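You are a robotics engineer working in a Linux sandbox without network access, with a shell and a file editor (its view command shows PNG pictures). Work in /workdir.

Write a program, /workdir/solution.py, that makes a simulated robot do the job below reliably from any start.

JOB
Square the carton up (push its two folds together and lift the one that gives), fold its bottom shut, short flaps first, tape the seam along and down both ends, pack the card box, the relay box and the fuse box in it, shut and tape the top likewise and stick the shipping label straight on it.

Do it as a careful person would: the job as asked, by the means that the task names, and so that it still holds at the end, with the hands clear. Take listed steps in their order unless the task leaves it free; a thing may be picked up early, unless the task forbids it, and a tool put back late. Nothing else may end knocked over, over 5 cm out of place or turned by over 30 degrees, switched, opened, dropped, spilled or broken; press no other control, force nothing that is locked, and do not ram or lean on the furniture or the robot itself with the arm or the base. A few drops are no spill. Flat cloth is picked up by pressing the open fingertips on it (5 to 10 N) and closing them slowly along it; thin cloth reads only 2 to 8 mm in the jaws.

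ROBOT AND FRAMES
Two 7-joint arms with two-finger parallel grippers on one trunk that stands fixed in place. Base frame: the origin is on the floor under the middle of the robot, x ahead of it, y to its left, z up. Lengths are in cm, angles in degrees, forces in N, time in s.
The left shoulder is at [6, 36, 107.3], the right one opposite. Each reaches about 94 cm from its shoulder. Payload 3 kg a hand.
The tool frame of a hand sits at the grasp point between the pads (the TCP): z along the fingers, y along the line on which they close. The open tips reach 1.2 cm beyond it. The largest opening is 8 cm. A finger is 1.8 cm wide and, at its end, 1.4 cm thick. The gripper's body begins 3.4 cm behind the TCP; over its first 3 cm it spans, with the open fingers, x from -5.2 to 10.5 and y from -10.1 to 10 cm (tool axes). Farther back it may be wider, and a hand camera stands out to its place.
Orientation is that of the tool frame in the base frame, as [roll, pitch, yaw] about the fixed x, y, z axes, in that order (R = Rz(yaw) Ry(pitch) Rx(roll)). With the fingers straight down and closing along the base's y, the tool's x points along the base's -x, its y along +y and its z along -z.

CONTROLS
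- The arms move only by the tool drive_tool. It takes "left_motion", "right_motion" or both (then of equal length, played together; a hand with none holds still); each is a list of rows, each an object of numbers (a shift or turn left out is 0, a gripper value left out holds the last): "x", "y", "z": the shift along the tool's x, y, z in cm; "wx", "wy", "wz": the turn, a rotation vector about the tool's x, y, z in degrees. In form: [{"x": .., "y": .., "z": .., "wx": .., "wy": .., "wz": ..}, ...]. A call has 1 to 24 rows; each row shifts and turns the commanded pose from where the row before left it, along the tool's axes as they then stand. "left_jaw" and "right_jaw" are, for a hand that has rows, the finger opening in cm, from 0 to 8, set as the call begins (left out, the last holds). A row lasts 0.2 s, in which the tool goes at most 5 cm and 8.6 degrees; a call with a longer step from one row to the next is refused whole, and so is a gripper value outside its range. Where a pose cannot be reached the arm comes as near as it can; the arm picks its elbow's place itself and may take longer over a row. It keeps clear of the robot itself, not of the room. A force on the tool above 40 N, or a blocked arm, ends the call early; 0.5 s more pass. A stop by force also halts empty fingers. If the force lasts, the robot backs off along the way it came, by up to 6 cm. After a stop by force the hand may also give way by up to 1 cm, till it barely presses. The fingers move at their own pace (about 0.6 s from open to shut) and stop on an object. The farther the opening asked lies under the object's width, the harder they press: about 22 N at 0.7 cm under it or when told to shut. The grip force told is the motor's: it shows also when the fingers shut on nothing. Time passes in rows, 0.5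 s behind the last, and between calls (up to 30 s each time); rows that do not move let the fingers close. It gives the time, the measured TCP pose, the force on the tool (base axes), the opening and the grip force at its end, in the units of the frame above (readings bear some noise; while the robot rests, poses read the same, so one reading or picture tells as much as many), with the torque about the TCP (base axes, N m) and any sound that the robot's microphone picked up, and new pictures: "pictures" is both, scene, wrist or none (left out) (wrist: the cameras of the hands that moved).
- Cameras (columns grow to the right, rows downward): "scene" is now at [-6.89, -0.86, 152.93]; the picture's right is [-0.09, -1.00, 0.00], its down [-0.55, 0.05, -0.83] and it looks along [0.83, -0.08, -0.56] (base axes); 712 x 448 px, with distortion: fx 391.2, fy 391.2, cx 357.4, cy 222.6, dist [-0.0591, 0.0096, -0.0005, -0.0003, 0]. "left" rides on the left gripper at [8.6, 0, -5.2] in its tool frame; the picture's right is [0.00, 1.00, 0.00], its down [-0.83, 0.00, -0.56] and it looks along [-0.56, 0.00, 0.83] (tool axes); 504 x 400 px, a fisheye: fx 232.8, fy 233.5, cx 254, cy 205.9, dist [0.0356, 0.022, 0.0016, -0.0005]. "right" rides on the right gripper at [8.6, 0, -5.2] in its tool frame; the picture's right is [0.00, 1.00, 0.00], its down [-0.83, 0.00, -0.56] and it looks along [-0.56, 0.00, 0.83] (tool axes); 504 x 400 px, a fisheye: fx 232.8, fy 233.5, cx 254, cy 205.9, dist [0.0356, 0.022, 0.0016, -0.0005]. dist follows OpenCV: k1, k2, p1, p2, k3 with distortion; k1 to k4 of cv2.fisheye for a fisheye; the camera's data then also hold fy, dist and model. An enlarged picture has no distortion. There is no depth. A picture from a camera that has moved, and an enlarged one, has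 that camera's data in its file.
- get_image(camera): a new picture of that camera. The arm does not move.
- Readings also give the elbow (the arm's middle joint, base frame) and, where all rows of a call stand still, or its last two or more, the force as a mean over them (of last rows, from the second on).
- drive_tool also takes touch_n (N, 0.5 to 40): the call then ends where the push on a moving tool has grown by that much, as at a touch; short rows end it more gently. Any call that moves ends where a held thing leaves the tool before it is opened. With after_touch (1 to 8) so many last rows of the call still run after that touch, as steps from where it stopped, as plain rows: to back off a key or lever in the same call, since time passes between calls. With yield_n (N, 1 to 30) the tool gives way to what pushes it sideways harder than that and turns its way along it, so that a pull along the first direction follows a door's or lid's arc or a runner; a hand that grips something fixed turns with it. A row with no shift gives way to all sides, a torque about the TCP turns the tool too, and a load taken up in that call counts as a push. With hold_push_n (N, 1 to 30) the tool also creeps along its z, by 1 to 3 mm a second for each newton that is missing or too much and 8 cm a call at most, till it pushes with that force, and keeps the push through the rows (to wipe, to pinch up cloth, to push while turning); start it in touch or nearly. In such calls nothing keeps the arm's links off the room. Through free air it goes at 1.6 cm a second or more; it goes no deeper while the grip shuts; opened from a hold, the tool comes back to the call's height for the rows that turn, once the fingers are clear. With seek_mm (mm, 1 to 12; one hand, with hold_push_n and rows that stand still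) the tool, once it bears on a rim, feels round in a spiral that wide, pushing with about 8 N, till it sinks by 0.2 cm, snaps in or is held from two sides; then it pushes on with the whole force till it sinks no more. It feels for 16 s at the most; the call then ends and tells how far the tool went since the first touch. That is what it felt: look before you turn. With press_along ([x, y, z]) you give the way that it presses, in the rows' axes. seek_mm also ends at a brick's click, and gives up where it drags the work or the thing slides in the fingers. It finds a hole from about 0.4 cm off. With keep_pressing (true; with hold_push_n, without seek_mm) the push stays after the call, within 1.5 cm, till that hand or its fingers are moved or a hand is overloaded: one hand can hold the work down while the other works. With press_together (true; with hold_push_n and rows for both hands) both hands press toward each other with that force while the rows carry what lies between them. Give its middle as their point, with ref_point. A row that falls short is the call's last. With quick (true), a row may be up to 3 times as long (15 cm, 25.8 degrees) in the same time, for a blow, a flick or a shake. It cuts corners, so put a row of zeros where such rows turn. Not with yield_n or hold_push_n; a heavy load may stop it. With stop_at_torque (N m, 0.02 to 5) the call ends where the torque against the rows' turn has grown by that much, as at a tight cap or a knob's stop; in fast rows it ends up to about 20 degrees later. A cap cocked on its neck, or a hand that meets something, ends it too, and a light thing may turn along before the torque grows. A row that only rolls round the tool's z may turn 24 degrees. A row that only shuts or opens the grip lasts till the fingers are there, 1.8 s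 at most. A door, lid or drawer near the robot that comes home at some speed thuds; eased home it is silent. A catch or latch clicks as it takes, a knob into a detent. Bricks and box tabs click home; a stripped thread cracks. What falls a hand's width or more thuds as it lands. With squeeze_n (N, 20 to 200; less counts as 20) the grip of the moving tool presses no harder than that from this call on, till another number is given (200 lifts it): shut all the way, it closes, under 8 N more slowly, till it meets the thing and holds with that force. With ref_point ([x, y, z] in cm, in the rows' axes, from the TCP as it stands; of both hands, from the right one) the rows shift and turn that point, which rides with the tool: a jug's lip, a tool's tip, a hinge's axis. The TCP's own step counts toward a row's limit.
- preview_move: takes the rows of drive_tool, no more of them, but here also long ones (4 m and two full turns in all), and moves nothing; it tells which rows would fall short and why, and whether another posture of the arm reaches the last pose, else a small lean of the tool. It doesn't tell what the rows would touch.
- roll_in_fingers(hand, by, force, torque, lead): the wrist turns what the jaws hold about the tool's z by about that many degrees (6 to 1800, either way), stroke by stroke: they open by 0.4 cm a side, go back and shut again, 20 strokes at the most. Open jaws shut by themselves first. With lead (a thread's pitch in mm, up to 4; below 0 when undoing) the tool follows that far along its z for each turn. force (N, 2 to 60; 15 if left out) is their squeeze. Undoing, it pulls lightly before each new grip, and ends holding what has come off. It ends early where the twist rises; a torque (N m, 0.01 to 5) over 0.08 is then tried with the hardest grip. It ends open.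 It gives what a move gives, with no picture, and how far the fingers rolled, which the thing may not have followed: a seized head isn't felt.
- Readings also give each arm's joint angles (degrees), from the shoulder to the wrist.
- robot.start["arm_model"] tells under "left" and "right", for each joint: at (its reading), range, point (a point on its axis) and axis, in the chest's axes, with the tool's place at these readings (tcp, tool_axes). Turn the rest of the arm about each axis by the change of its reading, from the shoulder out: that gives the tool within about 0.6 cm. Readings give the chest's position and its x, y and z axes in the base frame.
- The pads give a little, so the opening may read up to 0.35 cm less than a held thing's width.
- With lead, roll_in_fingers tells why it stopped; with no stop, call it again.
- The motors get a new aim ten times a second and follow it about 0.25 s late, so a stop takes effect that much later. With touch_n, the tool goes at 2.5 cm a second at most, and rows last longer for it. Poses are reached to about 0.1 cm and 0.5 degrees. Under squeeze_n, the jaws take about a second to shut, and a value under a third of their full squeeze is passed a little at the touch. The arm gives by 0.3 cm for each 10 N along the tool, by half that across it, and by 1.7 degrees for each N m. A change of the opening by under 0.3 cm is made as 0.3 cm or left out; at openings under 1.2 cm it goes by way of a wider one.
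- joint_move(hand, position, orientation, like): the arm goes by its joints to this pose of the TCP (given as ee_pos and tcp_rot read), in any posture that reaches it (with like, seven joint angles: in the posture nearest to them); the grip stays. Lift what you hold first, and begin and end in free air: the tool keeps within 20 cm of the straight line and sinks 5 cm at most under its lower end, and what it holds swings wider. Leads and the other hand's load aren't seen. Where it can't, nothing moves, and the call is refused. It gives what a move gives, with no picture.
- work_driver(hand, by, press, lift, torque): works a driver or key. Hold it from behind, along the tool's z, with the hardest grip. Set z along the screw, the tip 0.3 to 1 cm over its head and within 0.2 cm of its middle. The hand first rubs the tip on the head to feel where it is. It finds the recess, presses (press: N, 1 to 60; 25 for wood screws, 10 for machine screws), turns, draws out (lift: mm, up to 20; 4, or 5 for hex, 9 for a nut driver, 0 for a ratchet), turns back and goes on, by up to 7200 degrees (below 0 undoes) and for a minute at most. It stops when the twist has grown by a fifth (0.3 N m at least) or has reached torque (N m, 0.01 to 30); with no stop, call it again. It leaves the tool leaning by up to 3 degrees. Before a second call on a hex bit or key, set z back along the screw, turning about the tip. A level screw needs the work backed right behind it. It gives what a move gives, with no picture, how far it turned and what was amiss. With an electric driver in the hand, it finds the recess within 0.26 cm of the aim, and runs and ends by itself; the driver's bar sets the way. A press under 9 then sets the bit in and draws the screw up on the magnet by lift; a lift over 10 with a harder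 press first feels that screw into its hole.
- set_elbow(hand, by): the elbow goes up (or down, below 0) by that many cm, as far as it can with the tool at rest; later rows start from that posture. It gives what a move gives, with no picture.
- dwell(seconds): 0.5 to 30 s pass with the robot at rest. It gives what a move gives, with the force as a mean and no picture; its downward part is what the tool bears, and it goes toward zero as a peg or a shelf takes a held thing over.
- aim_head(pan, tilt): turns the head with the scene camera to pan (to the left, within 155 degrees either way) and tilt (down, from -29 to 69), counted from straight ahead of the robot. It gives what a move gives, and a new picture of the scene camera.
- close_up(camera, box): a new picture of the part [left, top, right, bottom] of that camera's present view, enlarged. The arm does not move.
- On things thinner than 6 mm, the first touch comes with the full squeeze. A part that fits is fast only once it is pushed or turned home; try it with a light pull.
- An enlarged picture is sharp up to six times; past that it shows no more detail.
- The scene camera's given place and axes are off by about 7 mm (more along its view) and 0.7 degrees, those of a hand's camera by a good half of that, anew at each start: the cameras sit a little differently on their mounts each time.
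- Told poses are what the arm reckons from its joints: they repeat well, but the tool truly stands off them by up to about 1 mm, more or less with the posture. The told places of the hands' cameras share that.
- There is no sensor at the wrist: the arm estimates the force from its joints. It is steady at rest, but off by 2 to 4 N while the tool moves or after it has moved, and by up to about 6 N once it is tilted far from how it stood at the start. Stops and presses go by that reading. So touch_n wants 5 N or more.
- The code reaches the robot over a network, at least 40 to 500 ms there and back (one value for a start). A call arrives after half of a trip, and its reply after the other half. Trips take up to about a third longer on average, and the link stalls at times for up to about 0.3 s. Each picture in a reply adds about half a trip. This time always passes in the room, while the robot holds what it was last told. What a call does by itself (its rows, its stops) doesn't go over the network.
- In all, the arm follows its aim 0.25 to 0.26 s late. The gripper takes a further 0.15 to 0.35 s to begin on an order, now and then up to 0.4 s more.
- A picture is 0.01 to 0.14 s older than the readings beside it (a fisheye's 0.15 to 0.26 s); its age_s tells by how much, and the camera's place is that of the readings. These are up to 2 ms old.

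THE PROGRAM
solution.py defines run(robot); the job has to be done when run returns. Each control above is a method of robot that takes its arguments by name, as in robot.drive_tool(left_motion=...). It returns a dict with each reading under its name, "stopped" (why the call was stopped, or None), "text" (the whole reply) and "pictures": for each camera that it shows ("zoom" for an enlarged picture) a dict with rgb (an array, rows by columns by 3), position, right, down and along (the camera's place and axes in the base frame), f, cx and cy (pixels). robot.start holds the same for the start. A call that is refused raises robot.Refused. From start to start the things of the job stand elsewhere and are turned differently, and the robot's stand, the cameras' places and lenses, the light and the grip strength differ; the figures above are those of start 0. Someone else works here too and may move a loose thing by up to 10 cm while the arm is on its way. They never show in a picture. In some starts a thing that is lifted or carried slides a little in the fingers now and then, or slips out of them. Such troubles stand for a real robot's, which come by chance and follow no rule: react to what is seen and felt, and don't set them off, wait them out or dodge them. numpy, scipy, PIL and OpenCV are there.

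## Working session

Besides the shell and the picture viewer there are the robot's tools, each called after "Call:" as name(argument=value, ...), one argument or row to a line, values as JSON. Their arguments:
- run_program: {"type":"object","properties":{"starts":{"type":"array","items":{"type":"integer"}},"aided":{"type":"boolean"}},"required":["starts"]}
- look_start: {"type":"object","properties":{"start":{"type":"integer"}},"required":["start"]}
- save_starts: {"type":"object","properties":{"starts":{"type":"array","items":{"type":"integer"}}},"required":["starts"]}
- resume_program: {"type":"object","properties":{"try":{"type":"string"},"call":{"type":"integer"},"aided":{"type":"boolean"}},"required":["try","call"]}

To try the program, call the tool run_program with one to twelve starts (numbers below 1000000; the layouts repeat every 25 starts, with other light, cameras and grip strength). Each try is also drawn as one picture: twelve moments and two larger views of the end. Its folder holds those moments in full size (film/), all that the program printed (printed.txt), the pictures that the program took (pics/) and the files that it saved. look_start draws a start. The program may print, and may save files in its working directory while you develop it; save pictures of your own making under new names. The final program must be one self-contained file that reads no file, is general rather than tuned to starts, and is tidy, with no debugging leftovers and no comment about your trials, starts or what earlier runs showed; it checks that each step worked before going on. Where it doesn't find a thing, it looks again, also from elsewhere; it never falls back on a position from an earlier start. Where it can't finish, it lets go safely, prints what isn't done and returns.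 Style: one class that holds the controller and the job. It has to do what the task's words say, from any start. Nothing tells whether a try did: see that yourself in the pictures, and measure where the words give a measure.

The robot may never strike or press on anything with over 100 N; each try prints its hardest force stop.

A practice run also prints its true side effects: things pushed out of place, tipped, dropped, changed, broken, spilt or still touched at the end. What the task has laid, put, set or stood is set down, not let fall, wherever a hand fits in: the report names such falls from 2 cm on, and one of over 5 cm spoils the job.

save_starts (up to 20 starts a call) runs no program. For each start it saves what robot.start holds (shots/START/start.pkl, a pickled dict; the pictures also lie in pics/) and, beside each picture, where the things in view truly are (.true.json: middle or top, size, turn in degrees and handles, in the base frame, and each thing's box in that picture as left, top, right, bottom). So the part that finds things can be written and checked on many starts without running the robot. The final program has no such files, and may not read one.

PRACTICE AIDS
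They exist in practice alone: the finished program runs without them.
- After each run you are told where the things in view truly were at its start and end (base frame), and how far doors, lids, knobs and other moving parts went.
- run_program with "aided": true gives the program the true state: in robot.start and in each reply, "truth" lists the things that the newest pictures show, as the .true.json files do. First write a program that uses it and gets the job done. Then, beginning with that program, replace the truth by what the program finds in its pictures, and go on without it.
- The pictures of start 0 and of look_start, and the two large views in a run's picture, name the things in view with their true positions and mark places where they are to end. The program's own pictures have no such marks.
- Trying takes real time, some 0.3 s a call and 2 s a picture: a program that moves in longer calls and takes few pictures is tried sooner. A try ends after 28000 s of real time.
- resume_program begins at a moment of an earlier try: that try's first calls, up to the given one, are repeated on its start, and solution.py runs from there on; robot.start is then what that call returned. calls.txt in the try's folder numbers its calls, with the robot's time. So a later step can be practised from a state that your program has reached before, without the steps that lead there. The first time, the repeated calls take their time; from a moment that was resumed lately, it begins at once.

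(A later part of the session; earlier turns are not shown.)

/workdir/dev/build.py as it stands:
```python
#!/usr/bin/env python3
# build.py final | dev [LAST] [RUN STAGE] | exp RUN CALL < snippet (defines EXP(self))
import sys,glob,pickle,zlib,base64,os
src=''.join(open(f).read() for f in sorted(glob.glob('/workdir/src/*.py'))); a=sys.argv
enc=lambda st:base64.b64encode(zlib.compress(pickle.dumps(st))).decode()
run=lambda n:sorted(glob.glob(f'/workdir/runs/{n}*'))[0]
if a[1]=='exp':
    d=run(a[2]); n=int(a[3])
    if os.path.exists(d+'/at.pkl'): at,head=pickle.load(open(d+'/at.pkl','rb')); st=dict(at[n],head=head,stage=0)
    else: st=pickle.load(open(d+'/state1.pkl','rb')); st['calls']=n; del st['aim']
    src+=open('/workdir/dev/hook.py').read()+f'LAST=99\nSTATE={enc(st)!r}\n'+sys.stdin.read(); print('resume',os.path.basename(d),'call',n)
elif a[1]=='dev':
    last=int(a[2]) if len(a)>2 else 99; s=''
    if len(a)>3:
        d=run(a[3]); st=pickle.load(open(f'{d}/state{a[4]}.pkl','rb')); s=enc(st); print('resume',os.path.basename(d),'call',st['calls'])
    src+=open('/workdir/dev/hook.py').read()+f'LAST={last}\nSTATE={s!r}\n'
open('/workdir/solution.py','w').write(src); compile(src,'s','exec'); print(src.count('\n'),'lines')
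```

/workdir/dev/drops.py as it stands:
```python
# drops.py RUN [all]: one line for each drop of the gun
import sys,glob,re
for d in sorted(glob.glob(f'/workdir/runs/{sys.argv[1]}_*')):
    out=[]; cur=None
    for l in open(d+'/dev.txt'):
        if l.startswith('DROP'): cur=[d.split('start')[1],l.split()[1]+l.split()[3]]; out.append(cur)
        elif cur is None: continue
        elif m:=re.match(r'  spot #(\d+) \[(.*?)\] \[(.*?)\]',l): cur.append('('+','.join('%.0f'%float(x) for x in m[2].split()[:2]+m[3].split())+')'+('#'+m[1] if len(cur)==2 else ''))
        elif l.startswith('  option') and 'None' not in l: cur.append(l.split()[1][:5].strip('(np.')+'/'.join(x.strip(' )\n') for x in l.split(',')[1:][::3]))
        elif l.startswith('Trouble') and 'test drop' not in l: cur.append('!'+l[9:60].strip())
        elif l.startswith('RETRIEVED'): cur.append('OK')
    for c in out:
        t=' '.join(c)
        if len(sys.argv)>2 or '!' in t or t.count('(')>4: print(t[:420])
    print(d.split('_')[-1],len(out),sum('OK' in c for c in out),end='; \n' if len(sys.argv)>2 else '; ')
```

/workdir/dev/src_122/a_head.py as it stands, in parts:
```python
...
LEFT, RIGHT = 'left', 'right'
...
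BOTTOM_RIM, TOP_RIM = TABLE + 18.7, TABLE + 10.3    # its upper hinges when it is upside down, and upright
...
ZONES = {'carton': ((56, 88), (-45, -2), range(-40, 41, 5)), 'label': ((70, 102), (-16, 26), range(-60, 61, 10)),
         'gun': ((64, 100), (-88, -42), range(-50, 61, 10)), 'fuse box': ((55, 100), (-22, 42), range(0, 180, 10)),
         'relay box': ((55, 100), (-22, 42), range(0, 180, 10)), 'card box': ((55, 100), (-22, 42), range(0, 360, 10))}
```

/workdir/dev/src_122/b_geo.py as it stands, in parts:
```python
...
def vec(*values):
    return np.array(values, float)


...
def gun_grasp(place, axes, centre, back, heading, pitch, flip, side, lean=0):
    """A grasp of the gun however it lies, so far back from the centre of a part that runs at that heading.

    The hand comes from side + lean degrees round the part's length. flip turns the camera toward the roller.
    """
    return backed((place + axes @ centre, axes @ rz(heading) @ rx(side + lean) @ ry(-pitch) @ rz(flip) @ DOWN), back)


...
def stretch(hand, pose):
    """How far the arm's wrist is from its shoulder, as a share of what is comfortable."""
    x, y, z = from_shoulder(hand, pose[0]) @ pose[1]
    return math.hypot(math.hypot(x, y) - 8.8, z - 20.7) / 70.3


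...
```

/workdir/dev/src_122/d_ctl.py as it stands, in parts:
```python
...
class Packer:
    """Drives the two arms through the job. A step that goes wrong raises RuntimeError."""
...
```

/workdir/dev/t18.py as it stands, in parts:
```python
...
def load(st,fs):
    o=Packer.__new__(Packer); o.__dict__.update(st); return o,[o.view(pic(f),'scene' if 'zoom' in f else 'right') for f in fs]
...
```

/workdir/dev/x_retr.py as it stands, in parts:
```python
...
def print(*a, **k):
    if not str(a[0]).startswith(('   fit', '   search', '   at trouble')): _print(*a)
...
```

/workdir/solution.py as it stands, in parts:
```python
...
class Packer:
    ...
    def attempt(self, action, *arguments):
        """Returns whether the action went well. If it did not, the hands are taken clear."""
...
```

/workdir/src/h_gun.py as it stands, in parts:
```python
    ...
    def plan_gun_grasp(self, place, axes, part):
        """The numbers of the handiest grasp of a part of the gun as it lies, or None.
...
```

View /workdir/pics/s.png

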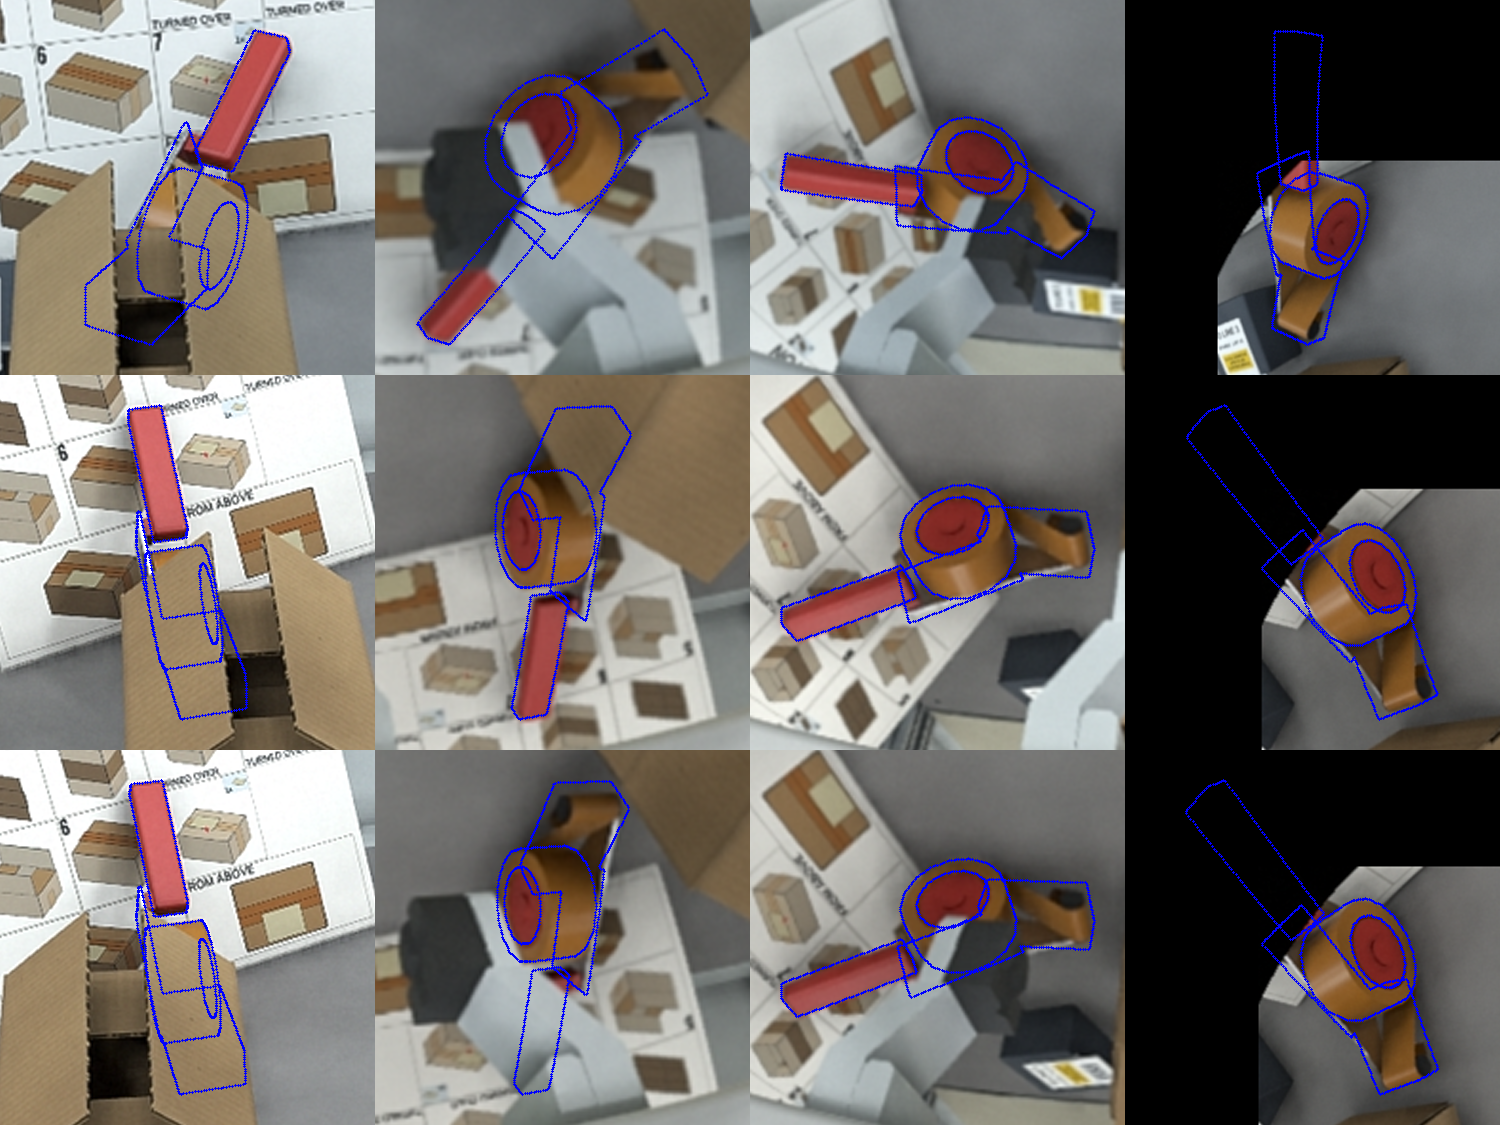

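```bash
cd /workdir && cat > dev/t23.py <<'E'
import glob,pickle,time
exec(''.join(open(f).read() for f in sorted(glob.glob('/workdir/src/*.py'))))
np.set_printoptions(precision=1, suppress=True)
D=pickle.load(open('/workdir/dev/lean.pkl','rb'))
o=Packer.__new__(Packer); o.rim=BOTTOM_RIM; o.angles=vec(90,45,90,45,90); o.rolled=dict.fromkeys(ZONES,0)
for k,(p,A,c) in list(D.items())[::2]:
    print(k)
    for x,y in ((67.5,-11),(68.5,-2),(62.5,-20),(62.5,-11),(62.5,-6),(62.5,-2),(62.5,2),(20,20)):
        o.things={'carton':vec(x,y,-6)}; t=time.time()
        r=o.plan_gun_grasp(p,A,'roller'); print('  ',x,y,r and r[1:], r and round(stretch(RIGHT,gun_grasp(p,A,*r)),3), round(time.time()-t,1))
E
python3 dev/t23.py; python3 dev/drops.py 114; python3 dev/drops.py 115; sed -n 85,124p src/f_erect.py
```

```text
('123_start108', 473)
   67.5 -11 (1, 0, 30, 0, 90, -35) 0.987 0.1
   68.5 -2 (0.3, 0, 20, 0, 90, -22) 0.981 0.0
   62.5 -20 None None 0.2
   62.5 -11 (1, 0, 30, 0, 90, -22) 1.01 0.1
   62.5 -6 (0.3, 0, 20, 0, 90, -22) 0.981 0.0
   62.5 -2 (0.3, 0, 20, 0, 90, -22) 0.981 0.0
   62.5 2 (0.3, 0, 10, 0, 90, 0) 1.019 0.0
   20 20 (0.3, 0, 10, 0, 90, 0) 1.019 0.0
('123_start111', 276)
   67.5 -11 None None 0.3
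   68.5 -2 (0.3, 0, 30, 0, 90, 0) 0.999 0.0
   62.5 -20 None None 0.3
   62.5 -11 (0.3, 0, 20, 0, 90, -22) 0.952 0.0
   62.5 -6 (0.3, 0, 30, 0, 90, 0) 0.999 0.0
   62.5 -2 (0.3, 0, 30, 0, 90, 0) 0.999 0.0
   62.5 2 (0.3, 0, 30, 0, 90, 0) 0.999 0.0
   20 20 (0.3, 0, 30, 0, 90, 0) 0.999 0.0
0 out11 (86,-40,178,-3,-105)#396 rolle0/22 !stopped in row 10 (right hand): the held thing left (87,-46,176,-4,-129) rolle-10/0 (75,-63,179,-5,-155) handl-10/0 (68,-60,179,-3,-15) handl0/0 (70,-58,-1,-1,-16) OK
0 over6 (92,-34,179,1,-117)#520 rolle0/22 !stopped in row 9 (right hand): the held thing left (93,-39,177,-3,-129) rolle-10/22 !stopped in row 13 (right hand): the held thing left (90,-49,179,-4,-151) rolle0/0 !stopped in row 7 (right hand): the held thing left (88,-52,-180,-4,-157) rolle0/0 !stopped in row 11 (right hand): the held thing left (81,-58,180,-5,-168) rolle-10/0 !stopped in row 8 (right hand): the held t
start0 4 3; 12 out14 (84,-42,179,-4,-99)#209 rolle-10/22 !stopped in row 15 (right hand): the held thing left (84,-54,177,-4,-136) rolle0/0 !stopped in row 12 (right hand): the held thing left (77,-58,176,-4,-144) handl-10/0 (69,-60,180,-4,-15) handl0/0 (69,-58,-1,-1,-15) OK
12 back16 (70,-62,-1,-1,-12)#581 OK !stopped in row 14 (right hand): the held thing left OK
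start12 8 8; 13 out15 (80,-35,-90,-21,-126)#250 rolle-20/0 !stopped in row 12 (right hand): the held thing left (75,-44,-89,-21,-120) roll0/0 (69,-60,-88,-22,-120) handl-10/0 (68,-62,-3,-1,-49) handl0/0 (69,-60,-1,-1,-15) OK
13 out13 (90,-27,178,-5,-90)#390 (90,-27,176,-3,-98) !the gun cannot be laid out again (90,-27,177,-4,-101) !the gun cannot be laid out again (91,-27,179,-5,-105) rolle-10/22 !stopped in row 11 (right hand): the held thing left (91,-34,178,-2,-114) rolle-10/22 !stopped in row 11 (right hand): the held thing left (91,-41,178,-3,-121) rolle-10/22 !stopped in row 14 (right hand): the held thing left (88,-52,-179,-5,-149
start13 2 1; 16 out16 (78,-44,-179,-5,-132)#227 handl-10/0 (74,-60,178,-4,-18) handl0/0 !the gun is not in the hand (74,-59,179,-3,-22) rolle20/0 (75,-59,-1,-0,-15) OK
16 out9 !the gun is not to be seen !the gun is not to be seen !the gun is not to be seen !the gun is not to be seen !the gun is not to be seen !the gun is not to be seen
start16 2 1; 19 out9 (73,-38,179,-2,-17)#294 rolle0/22 (74,-48,178,-3,-64) handl-10/0 (69,-60,178,-5,-17) handl0/0 !the gun is not in the hand (69,-59,178,-3,-23) rolle10/0 !a hand fell short (70,-59,178,-3,-23) handl0/0 (70,-58,-0,-1,-16) OK
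19 over2 (100,-36,-171,6,-83)#595 (102,-36,179,-1,-93) !the gun cannot be laid out again (102,-36,-179,-1,-92) !the gun cannot be laid out again (102,-36,-179,-1,-92) !the gun cannot be laid out again (102,-36,180,-1,-93) !the gun cannot be laid out again (102,-36,-179,-1,-92) !the gun cannot be laid out again (102,-36,179,-2,-93) !the gun cannot be laid out again
start19 4 3; 2 back15 (70,-61,0,-1,-17)#546 OK !stopped in row 4 (right hand): the held thing left OK
2 out15 (76,-40,179,-4,-134)#828 rolle0/0 !stopped in row 14 (right hand): the held thing left (72,-50,179,-5,-127) handl0/0 (69,-60,-180,-4,-15) handl0/0 (70,-58,-0,-1,-15) OK
2 out13 (83,-38,180,-4,-121)#930 rolle0/0 !stopped in row 14 (right hand): the held thing left (77,-49,-179,-5,-121) handl0/0 (69,-60,-180,-4,-15) handl0/0 (70,-58,-0,-1,-16) OK
start2 9 9; 21 out14 (76,-41,179,-4,-127)#339 rolle0/0 (70,-60,169,-5,-130) rolle0/0 (70,-60,-177,-5,-132) handl0/0 (69,-60,180,-4,-15) handl0/0 (69,-58,-1,-1,-15) OK
21 out13 (87,-32,180,-3,-126)#462 rolle0/0 !stopped in row 15 (right hand): the held thing left (81,-43,175,-4,-125) rolle0/0 !stopped in row 14 (right hand): the held thing left (75,-53,171,-3,-129) handl0/0 (69,-60,180,-4,-15) handl0/0 !a hand fell short (68,-60,-180,-4,-15) handl0/0 (69,-58,-1,-1,-15) OK
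21 out12 (73,-34,-90,29,-62)#955 handl40/-22 !the gun is not in the hand (73,-34,-89,30,-62) roll20/0 (66,-55,-90,-21,-63) handl-20/0 (67,-64,-0,-0,-37) handl0/0 (69,-60,-0,-1,-15) OK
21 out17 (83,-38,-90,-21,-163)#1075 rolle-20/0 (69,-60,-89,-21,-164) handl-10/0 (68,-63,-3,-1,-40) handl0/0 (69,-60,-1,-1,-15) OK !stopped in row 4 (right hand): the held thing left (68,-60,0,-1,-14) OK
start21 8 8; 4 out13 (82,-33,179,-3,-115)#358 rolle0/0 !stopped in row 14 (right hand): the held thing left (77,-44,178,-4,-116) handl-10/0 (69,-60,180,-4,-15) handl0/0 (69,-58,-1,-1,-16) OK
4 out16 (82,-47,-179,-5,-139)#460 rolle-10/0 !stopped in row 13 (right hand): the held thing left (76,-56,177,-4,-148) handl-10/0 (69,-60,179,-4,-15) handl0/0 (69,-58,-1,-1,-16) OK
4 out14 (77,-44,-159,21,-84)#959 handl20/0 (69,-60,180,-4,-15) handl0/0 !a hand fell short !stopped (right hand): the force on the tool passed !stopped (right hand): the force on the tool passed !stopped (right hand): the held thing left the tool; !the gun is not to be seen !the gun is not to be seen
start4 7 6; 8 out14 (90,-34,178,-5,-88)#218 (90,-34,179,-3,-96) !the gun cannot be laid out again (91,-34,177,-3,-100) !the gun cannot be laid out again (91,-34,177,-3,-104) !the gun cannot be laid out again (91,-34,178,-4,-107) !the gun cannot be laid out again (92,-34,177,-2,-111) rolle-10/22 !stopped in row 13 (right hand): the held thing left (89,-44,176,-3,-132) rolle-20/0 !stopped in row 10 (right hand): the held thing lef
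start8 1 0; 9 over4 (96,-15,-3,1,-4)#1215 (96,-17,98,1,-5) !the gun cannot be laid out again (96,-17,98,1,-5) !the gun cannot be laid out again (96,-17,98,2,-5) !the gun cannot be laid out again (96,-17,98,2,-5) !the gun cannot be laid out again (96,-17,99,2,-4) !the gun cannot be laid out again (96,-17,98,2,-5) !the gun cannot be laid out again
start9 4 3; 0 out11 (68,-38,-91,-23,-18)#435 rolle-20/0 !stopped in row 14 (right hand): the held thing left (70,-50,-90,-22,-15) handl-20/0 (67,-64,1,-0,-38) handl0/0 (69,-60,-1,-1,-16) OK
0 over6 (90,-6,44,-15,60)#534 (92,-8,114,-19,57) !the gun cannot be laid out again (91,-7,51,-18,57) !the gun cannot be laid out again (92,-8,111,-19,57) !the gun cannot be laid out again (91,-7,51,-17,58) !the gun cannot be laid out again (93,-7,-131,-17,57) !the gun cannot be laid out again (91,-7,51,-18,57) !the gun cannot be laid out again (91,-7,51,-17,57) !the gun cannot be laid out again (90,-7,51,-16,58) !the
start0 4 3; 13 out13 (88,-26,178,-3,-81)#374 (88,-26,178,-3,-81) !the gun cannot be laid out again (87,-26,178,-2,-81) !the gun cannot be laid out again (87,-26,178,-3,-80) !the gun cannot be laid out again (88,-26,178,-3,-81) !the gun cannot be laid out again (88,-26,178,-3,-81) !the gun cannot be laid out again (87,-26,178,-2,-81) !the gun cannot be laid out again (87,-26,178,-2,-81) !the gun cannot be laid out again (87,-26,1
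start13 2 1; 21 out13 (65,-37,7,1,-29)#417 rolle0/0 !stopped in row 15 (right hand): the held thing left (68,-49,-4,-1,-46) handl0/0 (69,-60,-1,-1,-15) OK
21 back14 (68,-56,-4,-1,-44)#543 handl0/0 (69,-60,-1,-1,-15) OK !stopped in row 24 (right hand): the held thing left OK
21 out12 (75,-38,-90,19,-135)#918 handl10/-22 !the gun is not in the hand (75,-38,-90,18,-135) roll20/0 !stopped in row 2 (right hand): the force on the too (72,-57,-88,-21,-136) handl-10/0 (68,-62,-2,-0,-47) handl0/0 (69,-60,-1,-1,-15) OK
start21 8 8; 4 out14 (83,-41,176,-3,-108)#785 rolle-10/22 !stopped in row 17 (right hand): the held thing left (80,-56,177,-4,-136) rolle0/0 (73,-62,178,-4,-152) handl0/0 (69,-60,179,-4,-15) handl0/0 (69,-58,-1,-1,-15) OK
start4 9 9; 6 out10 (81,-35,178,-3,3)#233 (81,-35,179,-4,3) handl0/0 (69,-59,177,-4,-18) handl0/0 !the gun is not in the hand (69,-59,177,-4,-25) handl0/0 !the gun is not in the hand (70,-58,179,-5,-31) handl0/0 (69,-58,0,-1,-15) OK
6 out17 !the gun is not to be seen !the gun is not to be seen !the gun is not to be seen !the gun is not to be seen !the gun is not to be seen !the gun is not to be seen !the gun is not to be seen !the gun is not to be seen !the gun is not to be seen !the gun is not to be seen
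start6 3 2; 8 out14 (88,-33,-90,-21,-125)#218 rolle-20/0 (69,-60,-89,-21,-126) handl-10/0 !stopped in row 1 (right hand): the force on the too (68,-61,-2,-0,-49) handl0/0 (69,-60,-0,-1,-15) OK
8 out15 (75,-42,180,-4,-140)#339 rolle0/0 !stopped in row 10 (right hand): the held thing left (72,-49,-179,-5,-138) handl-10/0 (69,-60,-180,-3,-15) handl0/0 (69,-58,-0,-0,-16) OK
8 out13 (91,-32,-179,-3,-118)#461 rolle-10/22 !stopped in row 18 (right hand): the held thing left (87,-51,177,-3,-148) rolle0/0 !stopped in row 11 (right hand): the held thing left (81,-55,176,-4,-149) rolle0/0 !stopped in row 9 (right hand): the held thing left (77,-58,180,-5,-159) handl-10/0 (68,-60,-180,-4,-15) handl0/0 (69,-58,-0,-1,-16) OK
8 over6 (88,-23,-92,-23,173)#606 (89,-23,-92,-21,171) rolle-10/0 !stopped in row 21 (right hand): the held thing left (77,-43,-89,-21,-167) handl-20/0 (68,-62,-2,-0,-51) handl0/0 (69,-60,0,-1,-15) OK
8 back17 (69,-60,0,-1,-16)#786 OK !stopped in row 7 (right hand): the held thing left OK
8 over4 (72,-1,-166,20,165)#1219 handl10/0 !stopped in row 22 (right hand): the force on the to !the carton is not to be seen !the carton is not to be seen !the carton is not to be seen !the carton is not to be seen !the carton is not to be seen !the carton is not to be seen !the carton is not to be seen !the carton is not to be seen !the carton is not to be seen
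start8 9 8;             if share > 0.6 and numbers[3] > 58:
                self.things['carton'], self.angles[0] = numbers[:3], numbers[3]
                return
            self.find('carton')
        raise RuntimeError('the carton does not open')

    def hands_beside(self, pose, jaws, margin):
        """Brings both hands to pose(hand, inward) in the carton's frame, a little short of its walls."""
        def above(hand):
            place, axes = raised(pose(hand, -margin - 1), 16)
            half_way = [(place, ry(-90) @ axes)] if axes[2, 0] > 0.5 else []    # the way round that the wrist can go
            return half_way + [(place, axes), raised(pose(hand, -margin), 6)]

        for _ in range(4):
            carton = self.things['carton']
            for hand in HANDS:
                self.reach(hand, self.aloft(hand, (within(carton, pose(hand, -9))[0], leaning(hand, 0))), jaws)
            if self.stayed('carton', *HANDS):
                carton = self.things['carton']
                self.together(above, frame=carton)
                if self.together(lambda hand: [pose(hand, -margin)], frame=carton, step=1, touch=10):
                    return carton
                self.together(lambda hand: [raised(self.aim[hand], 16)], step=2)
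        raise RuntimeError('the hands do not get beside the carton')

    def hoist(self, held, frame):
        """Clamps the carton between the hands and lifts it off the table. Returns how far in they press."""
        inward = max(self.press(INWARD, held, frame, 12, 2.5), 0.6)
        self.together(lambda hand: [held(hand, inward), raised(held(hand, inward), 4)], frame=frame, step=1)
        return self.press(INWARD, lambda hand, depth: raised(held(hand, depth), 4), frame, 12, inward + 1.2, inward)

    def set_down(self, held, inward, frame):
        """Lowers the clamped carton till the hands are at held(hand, inward), and takes them away."""
        if self.pressing(INWARD, frame) < 4:
            raise RuntimeError('the carton has left the hands')
        self.together(lambda hand: [raised(held(hand, inward), 2)], frame=frame, step=2)
        self.together(lambda hand: [held(hand, inward)], frame=frame, step=0.4)
        self.together(lambda hand: [held(hand, -3)], frame=frame, step=0.7)
        self.together(lambda hand: [raised(held(hand, -7.5), 21)], frame=frame)
```

```bash
cd /workdir && ls runs/123_start108/pics/*.png | xargs -n1 basename | sed 's/.png//' | awk -F_ '$1>215 && $1<380' | tr '\n' ' '; echo; wc -l runs/123_start108/calls.txt; head -5 runs/123_start111/calls.txt; sed -n 195,215p runs/123_start111/calls.txt | tr '\n' '|'; for s in 100 101 102 103 104 105 106 107 109 110; do echo $s; cat runs/123_start$s/printed.txt | cut -c1-100; done; grep -l "held thing left" runs/0{83,88,99}*/dev.txt runs/1{0,1}*/dev.txt 2>/dev/null | grep -v "11[3-9]_" | xargs grep -h "^  #.*held thing left" | cut -c1-90
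```

```text
217_zoom 218_zoom 219_zoom 220_zoom 221_zoom 225_right 233_left 242_zoom 243_zoom 246_right 249_right 253_right 265_zoom 266_zoom 269_right 272_right 276_right 278_zoom 279_zoom 285_left 287_right 300_zoom 301_zoom 306_right 313_left 317_zoom 325_zoom 326_zoom 329_right 332_right 335_right 342_left 344_right 355_zoom 356_zoom 357_zoom 360_right 363_right 366_right 370_zoom 371_zoom 374_right 378_right 
453 runs/123_start108/calls.txt
1 2.3 s joint_move
2 4.1 s joint_move
3 5.3 s aim_head
4 7.0 s joint_move
5 8.0 s dwell
195 312.1 s drive_tool|196 314.5 s joint_move|197 315.9 s drive_tool|198 317.0 s dwell|199 317.1 s get_image|200 319.7 s drive_tool|201 324.5 s drive_tool|202 327.5 s drive_tool|203 327.5 s close_up|204 330.3 s drive_tool|205 332.9 s drive_tool|206 334.0 s drive_tool|207 337.0 s joint_move|208 340.4 s joint_move|209 340.4 s close_up|210 340.6 s close_up|211 342.2 s joint_move|212 343.3 s dwell|213 343.3 s get_image|214 346.2 s joint_move|215 347.3 s dwell|100
Trouble: stopped in row 15 (right hand): the held thing left the tool; the commanded pose is now the
The job is done.
101
The job is done.
102
The job is done.
103
Trouble: stopped in row 18 (right hand): the held thing left the tool; the commanded pose is now the
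Trouble: stopped in row 14 (right hand): the held thing left the tool; the commanded pose is now the
Trouble: stopped in row 9 (right hand): the held thing left the tool; the commanded pose is now the 
Trouble: stopped in row 11 (right hand): the held thing left the tool; the commanded pose is now the
Trouble: stopped in row 13 (right hand): the held thing left the tool; the commanded pose is now the
Trouble: the gun is not in the hand
The job is done.
104
Trouble: stopped in row 8 (right hand): the held thing left the tool; the commanded pose is now the 
The job is done.
105
The job is done.
106
The job is done.
107
The job is done.
109
Trouble: stopped in row 9 (right hand): the held thing left the tool; the commanded pose is now the 
The job is done.
110
The job is done.
  #434 lay_gun_back:1141<tape:1128 stopped in row 12 (right hand): the held thing left the
  #319 lay_gun_back:1141<tape:1128 stopped in row 20 (right hand): the held thing left the
  #317 pack:1238<pack_boxes:1263 stopped in row 5 (right hand): the held thing left the to
  #449 lay_gun_back:1141<tape:1128 stopped in row 8 (right hand): the held thing left the 
  #226 swing:650<reach:665 stopped (right hand): the held thing left the tool; the command
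  #233 lay_tape:1324<tape:1288 stopped in row 21 (right hand): the held thing left the too
  #243 swing:650<reach:665 stopped (right hand): the held thing left the tool; the command
  #377 pack:1398<pack_boxes:1424 stopped in row 19 (right hand): the held thing left the t
  #259 swing:650<reach:665 stopped (right hand): the held thing left the tool; the command
  #200 lay_tape:1324<tape:1288 stopped in row 9 (right hand): the held thing left the tool
  #221 retrieve_gun:1256<retrieve:1545 stopped in row 5 (right hand): the held thing left 
  #324 swing:650<reach:665 stopped (right hand): the held thing left the tool; the command
  #189 lay_tape:1324<tape:1288 stopped in row 8 (right hand): the held thing left the tool
  #268 swing:650<reach:665 stopped (right hand): the held thing left the tool; the command
  #423 pack:1398<pack_boxes:1424 stopped in row 8 (right hand): the held thing left the to
  #37 carry:972<shift:990 stopped in row 4 (left hand): the held thing left the tool; the 
  #271 swing:650<reach:665 stopped (right hand): the held thing left the tool; the command
  #254 swing:650<reach:665 stopped (right hand): the held thing left the tool; the command
  #368 carry:972<shift:990 stopped in row 4 (left hand): the held thing left the tool; the
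  #381 carry:972<shift:990 stopped in row 5 (left hand): the held thing left the tool; the
  #268 swing:650<reach:665 stopped (right hand): the held thing left the tool; the command
  #320 pack:1398<pack_boxes:1424 stopped in row 4 (right hand): the held thing left the to
  #230 swing:650<reach:665 stopped (right hand): the held thing left the tool; the command
  #59 carry:979<shift:997 stopped in row 4 (left hand): the held thing left the tool; the 
  #495 lay_gun_back:1342<tape:1332 stopped in row 18 (right hand): the held thing left the
  #434 lay_tape:1391<tape:1338 stopped in row 4 (right hand): the held thing left the tool
  #391 pack:1474<pack_boxes:1509 stopped in row 9 (right hand): the held thing left the to
  #403 pack:1474<pack_boxes:1509 stopped in row 10 (right hand): the held thing left the t
  #484 lay_tape:1391<tape:1338 stopped in row 11 (right hand): the held thing left the too
```

```bash
cd /workdir && python3 dev/build.py dev 7 && cat >> solution.py <<'E'
_perform = Packer.perform
def perform(self, step):
    for _ in range(3):
        if self.attempt(step): return True
        lost = self.load
        if lost and not any(self.attempt(self.retrieve, lost) for _ in range(2)): break
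    return False
Packer.perform = perform
E
```

```text
1873 lines
```

Call:
run_program(
  starts=[108,111],
  aided=true,
)

```text
start 108: the program ran to its end; ended at 393 s after 239 calls; force stops 0; side effects: none; picture: runs/124_start108/film.png
truly, at the start (base frame, cm): carton middle [73.1, -32.5, 74.2], turned -78.0 degrees; card box middle [66.6, 8.6, 75.8], turned -179.0 degrees; carton inside top [68.7, -33.5, 82.8], turned -78.0 degrees; relay box middle [62.1, -2.2, 75.4], turned 4.0 degrees; fuse box middle [81.5, 12.0, 75.6], turned 134.0 degrees; shipping label middle [86.8, -3.4, 81.5], turned -98.0 degrees; carton left bottom flap middle [63.5, -31.0, 74.9], turned to 0.0 degrees (shut 90.0, open 0.0); carton front bottom flap middle [63.9, -34.5, 74.2], turned to 0.0 degrees (shut 90.0, open 0.0)
truly, at the end (base frame, cm): carton middle [68.6, -11.3, 87.6], turned 175.0 degrees; card box middle [67.0, 25.0, 75.8], turned -180.0 degrees; carton inside top [67.9, -19.9, 92.1], turned 175.0 degrees; relay box middle [81.9, 22.0, 75.4], turned 0.0 degrees; fuse box middle [81.5, 12.0, 75.6], turned 134.0 degrees; shipping label middle [86.8, -3.4, 81.5], turned -98.0 degrees
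truly, parts that move: carton left bottom flap turns from 90 (shut) to 0 (open) degrees: 0 at the start, 0 to 165.3 on the way, 90 at the end; carton front bottom flap turns from 90 (shut) to 0 (open) degrees: 0 at the start, -0.6 to 90.3 on the way, 90.3 at the end; carton back bottom flap turns from 90 (shut) to 0 (open) degrees: 0 at the start, -0.2 to 90.1 on the way, 90 at the end; carton left wall turns from 90 (shut) to 0 (open) degrees: 2 at the start, 2 to 134.1 on the way, 89.5 at the end; carton back wall turns from 90 (shut) to 0 (open) degrees: 178 at the start, 45.9 to 178 on the way, 90.5 at the end; carton left top flap turns from 90 (shut) to 0 (open) degrees: 0 at the start, 0 to 0 on the way, 0 at the end; carton front top flap turns from 90 (shut) to 0 (open) degrees: 0 at the start, 0 to 3.9 on the way, 2.2 at the end; carton back top flap turns from 90 (shut) to 0 (open) degrees: 0 at the start, -1.1 to 0.4 on the way, -1.1 at the end
end at stage 7

start 111: the program ran to its end; ended at 411 s after 251 calls; force stops 0; side effects: none; picture: runs/124_start111/film.png
truly, at the start (base frame, cm): carton middle [66.0, -20.0, 74.2], turned -87.0 degrees; card box middle [71.7, 1.0, 75.8], turned 16.0 degrees; carton inside top [61.5, -20.2, 82.8], turned -87.0 degrees; relay box middle [68.7, 9.6, 75.4], turned 0.0 degrees; fuse box middle [68.4, 19.4, 75.6], turned -36.0 degrees; shipping label middle [89.3, 9.4, 81.5], turned -70.0 degrees; carton back bottom flap middle [57.4, -37.4, 75.2], turned to 0.0 degrees (shut 90.0, open 0.0); carton back wall middle [66.8, -36.9, 75.2], turned to 178.0 degrees (shut 90.0, open 0.0); carton right bottom flap middle [58.0, -40.8, 74.5], turned to -0.0 degrees (shut 90.0, open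 0.0); carton back top flap middle [76.1, -36.5, 75.2], turned to 0.0 degrees (shut 90.0, open 0.0); carton front bottom flap middle [56.6, -20.4, 74.2], turned to 0.0 degrees (shut 90.0, open 0.0); carton left bottom flap middle [56.8, -16.9, 74.9], turned to 0.0 degrees (shut 90.0, open 0.0); carton left wall middle [65.8, -16.4, 74.9], turned to 2.0 degrees (shut 90.0, open 0.0); label feeder middle [91.7, 10.3, 77.7], turned -70.0 degrees; carton front top flap middle [75.4, -19.5, 74.2], turned to 0.0 degrees (shut 90.0, open 0.0); carton left top flap middle [74.8, -16.0, 74.9], turned to 0.0 degrees (shut 90.0, open 0.0)
truly, at the end (base frame, cm): carton middle [68.4, -11.4, 87.6], turned 175.0 degrees; card box middle [69.8, 29.6, 75.8], turned 0.0 degrees; carton inside top [67.7, -20.1, 92.1], turned 175.0 degrees; relay box middle [74.4, 8.6, 75.4], turned 0.0 degrees; fuse box middle [74.7, 19.2, 75.6], turned 0.0 degrees; shipping label middle [89.3, 9.4, 81.5], turned -70.0 degrees
truly, parts that move: carton back bottom flap turns from 90 (shut) to 0 (open) degrees: 0 at the start, -0.1 to 90.1 on the way, 90 at the end; carton back wall turns from 90 (shut) to 0 (open) degrees: 178 at the start, 46.5 to 178 on the way, 90.1 at the end; carton right bottom flap turns from 90 (shut) to 0 (open) degrees: -0 at the start, -0 to 168 on the way, 90 at the end; carton back top flap turns from 90 (shut) to 0 (open) degrees: 0 at the start, -1 to 1 on the way, 1 at the end; carton front bottom flap turns from 90 (shut) to 0 (open) degrees: 0 at the start, 0 to 90.3 on the way, 90.3 at the end; carton left bottom flap turns from 90 (shut) to 0 (open) degrees: 0 at the start, 0 to 167.1 on the way, 90 at the end; carton left wall turns from 90 (shut) to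 0 (open) degrees: 2 at the start, 2 to 133.5 on the way, 89.9 at the end; carton front top flap turns from 90 (shut) to 0 (open) degrees: 0 at the start, -0.2 to 3.4 on the way, 2.4 at the end
end at stage 7
```

```bash
cd /workdir && for s in 108 111; do echo == $s; grep -A1 "lay_tape" runs/124_start$s/log.txt | grep -v "^--" | sed 's/<tape:[0-9]*//; s/<traced:[0-9]*//' | cut -c1-190 | head -24; grep "gun_sag" runs/124_start$s/dev.txt; done; grep -rn "held thing left" runs/1[0-2]*/dev.txt | grep "roll" | cut -c1-150; grep -c . runs/112_start*/printed.txt; cat runs/112_start*/printed.txt | cut -c1-70 | sort | uniq -c
```

```text
== 108
196 d reach:718<approach:886<lay_tape:1452 l [ 59.9 -19.4 103.4] F[ 1. -1.  1.] M[0.07, 0.34, -0.24] w7.99 q[ 25  31  24  94 -29  27  23]
199 d lay_tape:1455 l [ 59.8 -19.3  94.7] F[ 1. -2. 12.] M[0.07, 0.27, -0.1] w7.97 q[ 29  38  17  96 -34  17  29]
200 d lay_tape:1457 r [ 65.8 -38.1 122.1] F[ 2. -2. -2.] M[0.11, 0.13, 0.11] w2.19 q[-30  12   9  97  65  96  68]
201 d roll:1438<lay_tape:1458 r [ 84.9 -22.1 115.2] F[ 2. -2. -3.] M[0.05, 0.26, 0.14] w2.19 q[-11  49  15  52  60  80  83]
203 d roll:1438<lay_tape:1460 r [ 85.4 -21.4 105.9] F[-1. -1. -2.] M[0.05, -0.08, -0.07] w2.19 q[-11  54  16  56  61  76  76]
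204 d roll:1438<lay_tape:1464 r [ 84.9 -21.6 106. ] F[ 9. -2. -3.] M[0.09, -1.15, 0.05] w2.21 q[-11  52  15  59  61  76  77]
      > heard: rip
205 d roll:1438<lay_tape:1464 r [ 84.8 -21.6 109.7] F[10. -1. -7.] M[0.34, -1.34, 0.06] w2.24 q[-11  51  15  56  60  78  82]
      > heard: rip
206 d roll:1438<lay_tape:1473 r [ 84.9 -21.6 110.5] F[ 9. -0. -4.] M[-0.04, -1.33, -0.07] w2.24 q[-11  51  15  55  60  79  83]
207 d roll:1438<lay_tape:1474 r [ 84.5 -21.4 110.5] F[ 1. -2. -3.] M[0.07, 0.07, 0.13] w2.19 q[-11  48  16  60  61  76  77]
209 d roll:1438<lay_tape:1476 r [ 81.5 -21.3 113.5] F[ 2. -3. -5.] M[0.42, 0.15, 0.08] w2.19 q[-13  39  17  70  62  75  76]
210 d press:741<lay_tape:1477 r [ 81.5 -21.3 113.3] F[ 2.  1. -3.] M[0.09, 0.18, 0.12] w2.19 q[-13  39  17  71  63  75  75]
211 d press:741<lay_tape:1477 r [ 81.6 -21.2 113. ] F[ 2.  0. -2.] M[0.07, 0.18, 0.15] w2.19 q[-13  39  17  71  63  75  75]
212 d press:741<lay_tape:1477 r [ 81.6 -21.2 112.8] F[ 2.  0. -3.] M[0.15, 0.18, 0.3] w2.19 q[-13  40  17  71  63  75  75]
213 d press:741<lay_tape:1477 r [ 81.6 -21.2 112.5] F[ 2. -0. -1.] M[0.03, 0.19, 0.23] w2.19 q[-13  40  17  71  63  75  75]
214 d press:741<lay_tape:1477 r [ 81.5 -21.2 112.3] F[ 1. -1.  0.] M[0.09, 0.21, 0.21] w2.19 q[-13  40  17  71  63  75  75]
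215 d press:741<lay_tape:1477 r [ 81.5 -21.2 112.3] F[ 1. -0.  3.] M[0.13, 0.23, 0.18] w2.19 q[-13  40  17  71  63  75  75]
      > heard: rip
216 d press:741<lay_tape:1477 r [ 81.5 -21.2 112.2] F[ 2. -1.  5.] M[0.24, 0.32, 0.2] w2.19 q[-13  40  17  71  63  75  75]
217 d roll:1438<lay_tape:1479 r [ 73.2 -20.3 112.3] F[ 6. -1.  5.] M[0.4, 0.4, 0.41] w2.19 q[-17  23  18  96  69  72  66]
      > heard: rip, rip
218 d lay_tape:1481 l [ 71.5 -14.6  99.4] F[-1.  1. -0.] M[-0.26, -0.08, -0.29] w7.99 q[  4  65  55  58 -19  57 -59]
219 d lay_tape:1482 l [ 71.5 -14.6  94.4] F[-2. -0. 10.] M[-0.11, 0.17, -0.01] w5.99 q[  4  68  54  60 -20  51 -60]
   fit gun_sag s [-0.1  0.2 -0.5] 0.84 
   fit gun_sag s [-0.   0.2 -0.8] 0.85 
== 111
209 d reach:718<approach:886<lay_tape:1452 l [ 60.  -19.5 103.4] F[ 1. -0.  0.] M[0.11, 0.05, -0.05] w7.94 q[ 29  31  19  94 -24  26  20]
212 d lay_tape:1455 l [ 60.  -19.5  94.6] F[ 2. -2.  8.] M[0.09, 0.11, -0.09] w7.90 q[ 32  38  14  96 -29  17  25]
213 d lay_tape:1457 r [ 65.8 -38.3 122. ] F[ 4. -2. -2.] M[-0.32, 0.14, 0.45] w2.20 q[-30  12   9  97  65  96  68]
214 d roll:1438<lay_tape:1458 r [ 85.1 -22.4 115.1] F[ 2. -3. -1.] M[-0.45, 0.15, 0.38] w2.20 q[-11  49  15  53  60  79  83]
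216 d roll:1438<lay_tape:1460 r [ 85.5 -21.8 105.9] F[ 4. -4.  0.] M[-0.52, 0.09, 0.51] w2.20 q[-11  54  15  56  61  76  76]
217 d roll:1438<lay_tape:1464 r [ 85.  -21.8 105.9] F[11. -4. -1.] M[-0.34, -1.03, 0.52] w2.20 q[-11  52  15  58  61  76  77]
      > heard: rip
218 d roll:1438<lay_tape:1464 r [ 85.  -21.8 109.8] F[ 8. -3. -2.] M[-0.61, -1.16, 0.27] w2.24 q[-11  51  15  55  60  78  83]
      > heard: rip
219 d roll:1438<lay_tape:1473 r [ 84.9 -21.8 110.5] F[ 8. -3. -1.] M[-0.62, -1.14, 0.28] w2.24 q[-11  51  15  56  60  78  84]
220 d roll:1438<lay_tape:1474 r [ 84.7 -21.7 110.6] F[ 3. -4. -2.] M[-0.43, 0.09, 0.45] w2.20 q[-11  48  16  59  61  76  78]
222 d roll:1438<lay_tape:1476 r [ 81.7 -21.5 113.5] F[ 5. -4. -2.] M[-0.18, 0.05, 0.53] w2.20 q[-13  39  16  70  63  75  76]
223 d press:741<lay_tape:1477 r [ 81.7 -21.5 113.3] F[ 4. -4. -2.] M[-0.23, 0.07, 0.4] w2.20 q[-13  40  16  70  63  75  76]
224 d press:741<lay_tape:1477 r [ 81.7 -21.4 112.9] F[ 2. -4. -2.] M[-0.32, -0.04, 0.31] w2.20 q[-13  40  16  71  63  75  75]
225 d press:741<lay_tape:1477 r [ 81.7 -21.5 112.6] F[ 2. -3. -0.] M[-0.41, 0.05, 0.11] w2.20 q[-13  40  16  71  63  75  75]
226 d press:741<lay_tape:1477 r [ 81.7 -21.5 112.3] F[ 3. -4.  1.] M[-0.46, 0.15, 0.32] w2.20 q[-13  40  16  71  63  74  75]
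227 d press:741<lay_tape:1477 r [ 81.7 -21.5 112.2] F[ 5. -4.  5.] M[-0.57, 0.19, 0.46] w2.20 q[-13  40  16  71  63  74  75]
      > heard: rip
228 d press:741<lay_tape:1477 r [ 81.7 -21.5 112.2] F[ 5. -4.  7.] M[-0.55, 0.18, 0.46] w2.20 q[-13  40  16  71  63  74  75]
229 d roll:1438<lay_tape:1479 r [ 73.4 -20.5 112.2] F[ 5. -4.  9.] M[-0.25, 0.16, 0.41] w2.20 q[-16  23  18  96  69  72  66]
      > heard: rip, rip
230 d lay_tape:1481 l [ 71.6 -14.8  99.4] F[ 2. -0. -2.] M[0.02, -0.01, -0.33] w7.94 q[  6  64  52  57 -16  56 -61]
231 d lay_tape:1482 l [ 71.7 -14.9  94.4] F[2. 0. 7.] M[-0.08, 0.3, -0.27] w5.97 q[  6  67  51  59 -16  52 -62]
232 d roll:1438<lay_tape:1483 r [ 56.3 -18.5 112.4] F[ 4. -4.  9.] M[-0.37, -0.14, 0.3] w2.20 q[-18  -8  18 134  82  72  46]
   fit gun_sag s [ 0.   0.2 -0.7] 0.87 
   fit gun_sag s [ 0.1  0.2 -0.8] 0.87 
runs/112_start74/printed.txt:1
runs/112_start75/printed.txt:3
runs/112_start76/printed.txt:3
runs/112_start77/printed.txt:1
runs/112_start78/printed.txt:1
runs/112_start80/printed.txt:1
runs/112_start81/printed.txt:1
runs/112_start83/printed.txt:34
runs/112_start85/printed.txt:1
runs/112_start87/printed.txt:14
runs/112_start88/printed.txt:1
runs/112_start89/printed.txt:1
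      1                                        ~~~~~~~^^^^^^
      1                      ~~~~~~~~~~~^^^^^^^^^^^^^^^^^^^^
      1                     ~~~~~~~~~~~~^^^^^^^^^^^^^
      1              ~~~~~~~~~^^^^^^^^^^^
      1     Packer(robot).work()
      1     action()
      1     elif not self.seek(self.load):
      1     found = self.glance(name)
      1     reach = skeleton(self.shapes(name, vec(0, 0, 0))[0][0])
      1     self.attempt(self.retrieve)
      1     shapes = [(self.solid(name, pose), COLOURS[name])]
      1     while steps and self.perform(steps[0][1]):
      1     ~~~~~~^^
      1     ~~~~~~~~~~~~^^^^^^^^^^^^^^^
      1     ~~~~~~~~~~~~~~~~~~^^
      1   File "<frozen runpy>", line 203, in _run_module_as_main
      1   File "<frozen runpy>", line 88, in _run_code
      1   File "solution.py", line 1635, in retrieve
      1   File "solution.py", line 1644, in attempt
      1   File "solution.py", line 1660, in perform
      1   File "solution.py", line 1665, in work
      1   File "solution.py", line 1671, in run
      1   File "solution.py", line 771, in shapes
      1   File "solution.py", line 809, in glance
      1   File "solution.py", line 816, in seek
      1 KeyError: None
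      1 Not done: tape the top, lay the label on, press it down, put the gun i
     10 The job is done.
      1 Traceback (most recent call last):
      1 Trouble: stopped in row 11 (right hand): the held thing left the tool;
      1 Trouble: stopped in row 19 (right hand): the held thing left the tool;
      2 Trouble: stopped in row 20 (right hand): the held thing left the tool;
      1 Trouble: stopped in row 22 (right hand): the held thing left the tool;
      1 Trouble: stopped in row 5 (right hand): the held thing left the tool; 
      1 Trouble: stopped in row 6 (right hand): the held thing left the tool; 
      8 Trouble: the gun cannot be laid out again
      1 Trouble: the gun is not in the hand
      6 Trouble: the gun is not to be seen
```

```bash
cd /workdir && for r in 124_start111 124_start108; do grep -n "" runs/$r/calls.txt | cut -d: -f2 | awk '{printf "%s %s %s | ", $1,$2,substr($4,1,5)}' | tr '|' '\n' | tail -52 | head -22 | tr '\n' '|'; echo; echo; done; sed -n 196,210p runs/123_start111/calls.txt | tr '\n' '|'; echo;  sed -n 272,286p runs/123_start108/calls.txt | tr '\n' '|'; echo; ls runs/123_start111/pics/*.png | xargs -n1 basename | sed 's/.png//' | awk -F_ '$1>215 && $1<260' | tr '\n' ' '; grep -c . runs/124_start111/calls.txt
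```

```text
 201 321.6 joint | 202 323.3 drive | 203 324.3 dwell | 204 324.4 get_i | 205 326.2 drive | 206 328.4 drive | 207 330.5 drive | 208 333.0 joint | 209 334.5 drive | 210 335.6 dwell | 211 335.6 get_i | 212 338.3 drive | 213 343.1 drive | 214 346.2 drive | 215 346.3 close | 216 348.3 drive | 217 349.2 drive | 218 351.4 drive | 219 352.1 drive | 220 353.1 drive | 221 353.2 close | 222 355.6 drive |

 189 304.1 drive | 190 305.1 dwell | 191 305.2 get_i | 192 306.8 drive | 193 309.0 drive | 194 310.9 drive | 195 314.1 joint | 196 315.8 drive | 197 316.8 dwell | 198 316.9 get_i | 199 319.6 drive | 200 324.6 drive | 201 327.5 drive | 202 327.6 close | 203 329.6 drive | 204 330.6 drive | 205 332.8 drive | 206 333.6 drive | 207 334.5 drive | 208 334.6 close | 209 337.0 drive | 210 337.8 drive |

196 314.5 s joint_move|197 315.9 s drive_tool|198 317.0 s dwell|199 317.1 s get_image|200 319.7 s drive_tool|201 324.5 s drive_tool|202 327.5 s drive_tool|203 327.5 s close_up|204 330.3 s drive_tool|205 332.9 s drive_tool|206 334.0 s drive_tool|207 337.0 s joint_move|208 340.4 s joint_move|209 340.4 s close_up|210 340.6 s close_up|
272 434.0 s drive_tool|273 435.0 s dwell|274 435.1 s get_image|275 437.8 s drive_tool|276 442.3 s drive_tool|277 445.4 s drive_tool|278 445.5 s close_up|279 448.1 s drive_tool|280 450.7 s drive_tool|281 451.9 s drive_tool|282 454.1 s joint_move|283 454.8 s drive_tool|284 458.9 s joint_move|285 458.9 s close_up|286 459.1 s close_up|
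216_zoom 217_zoom 218_zoom 219_zoom 220_zoom 225_right 232_left 237_zoom 243_zoom 244_zoom 248_right 251_right 254_right 251
```

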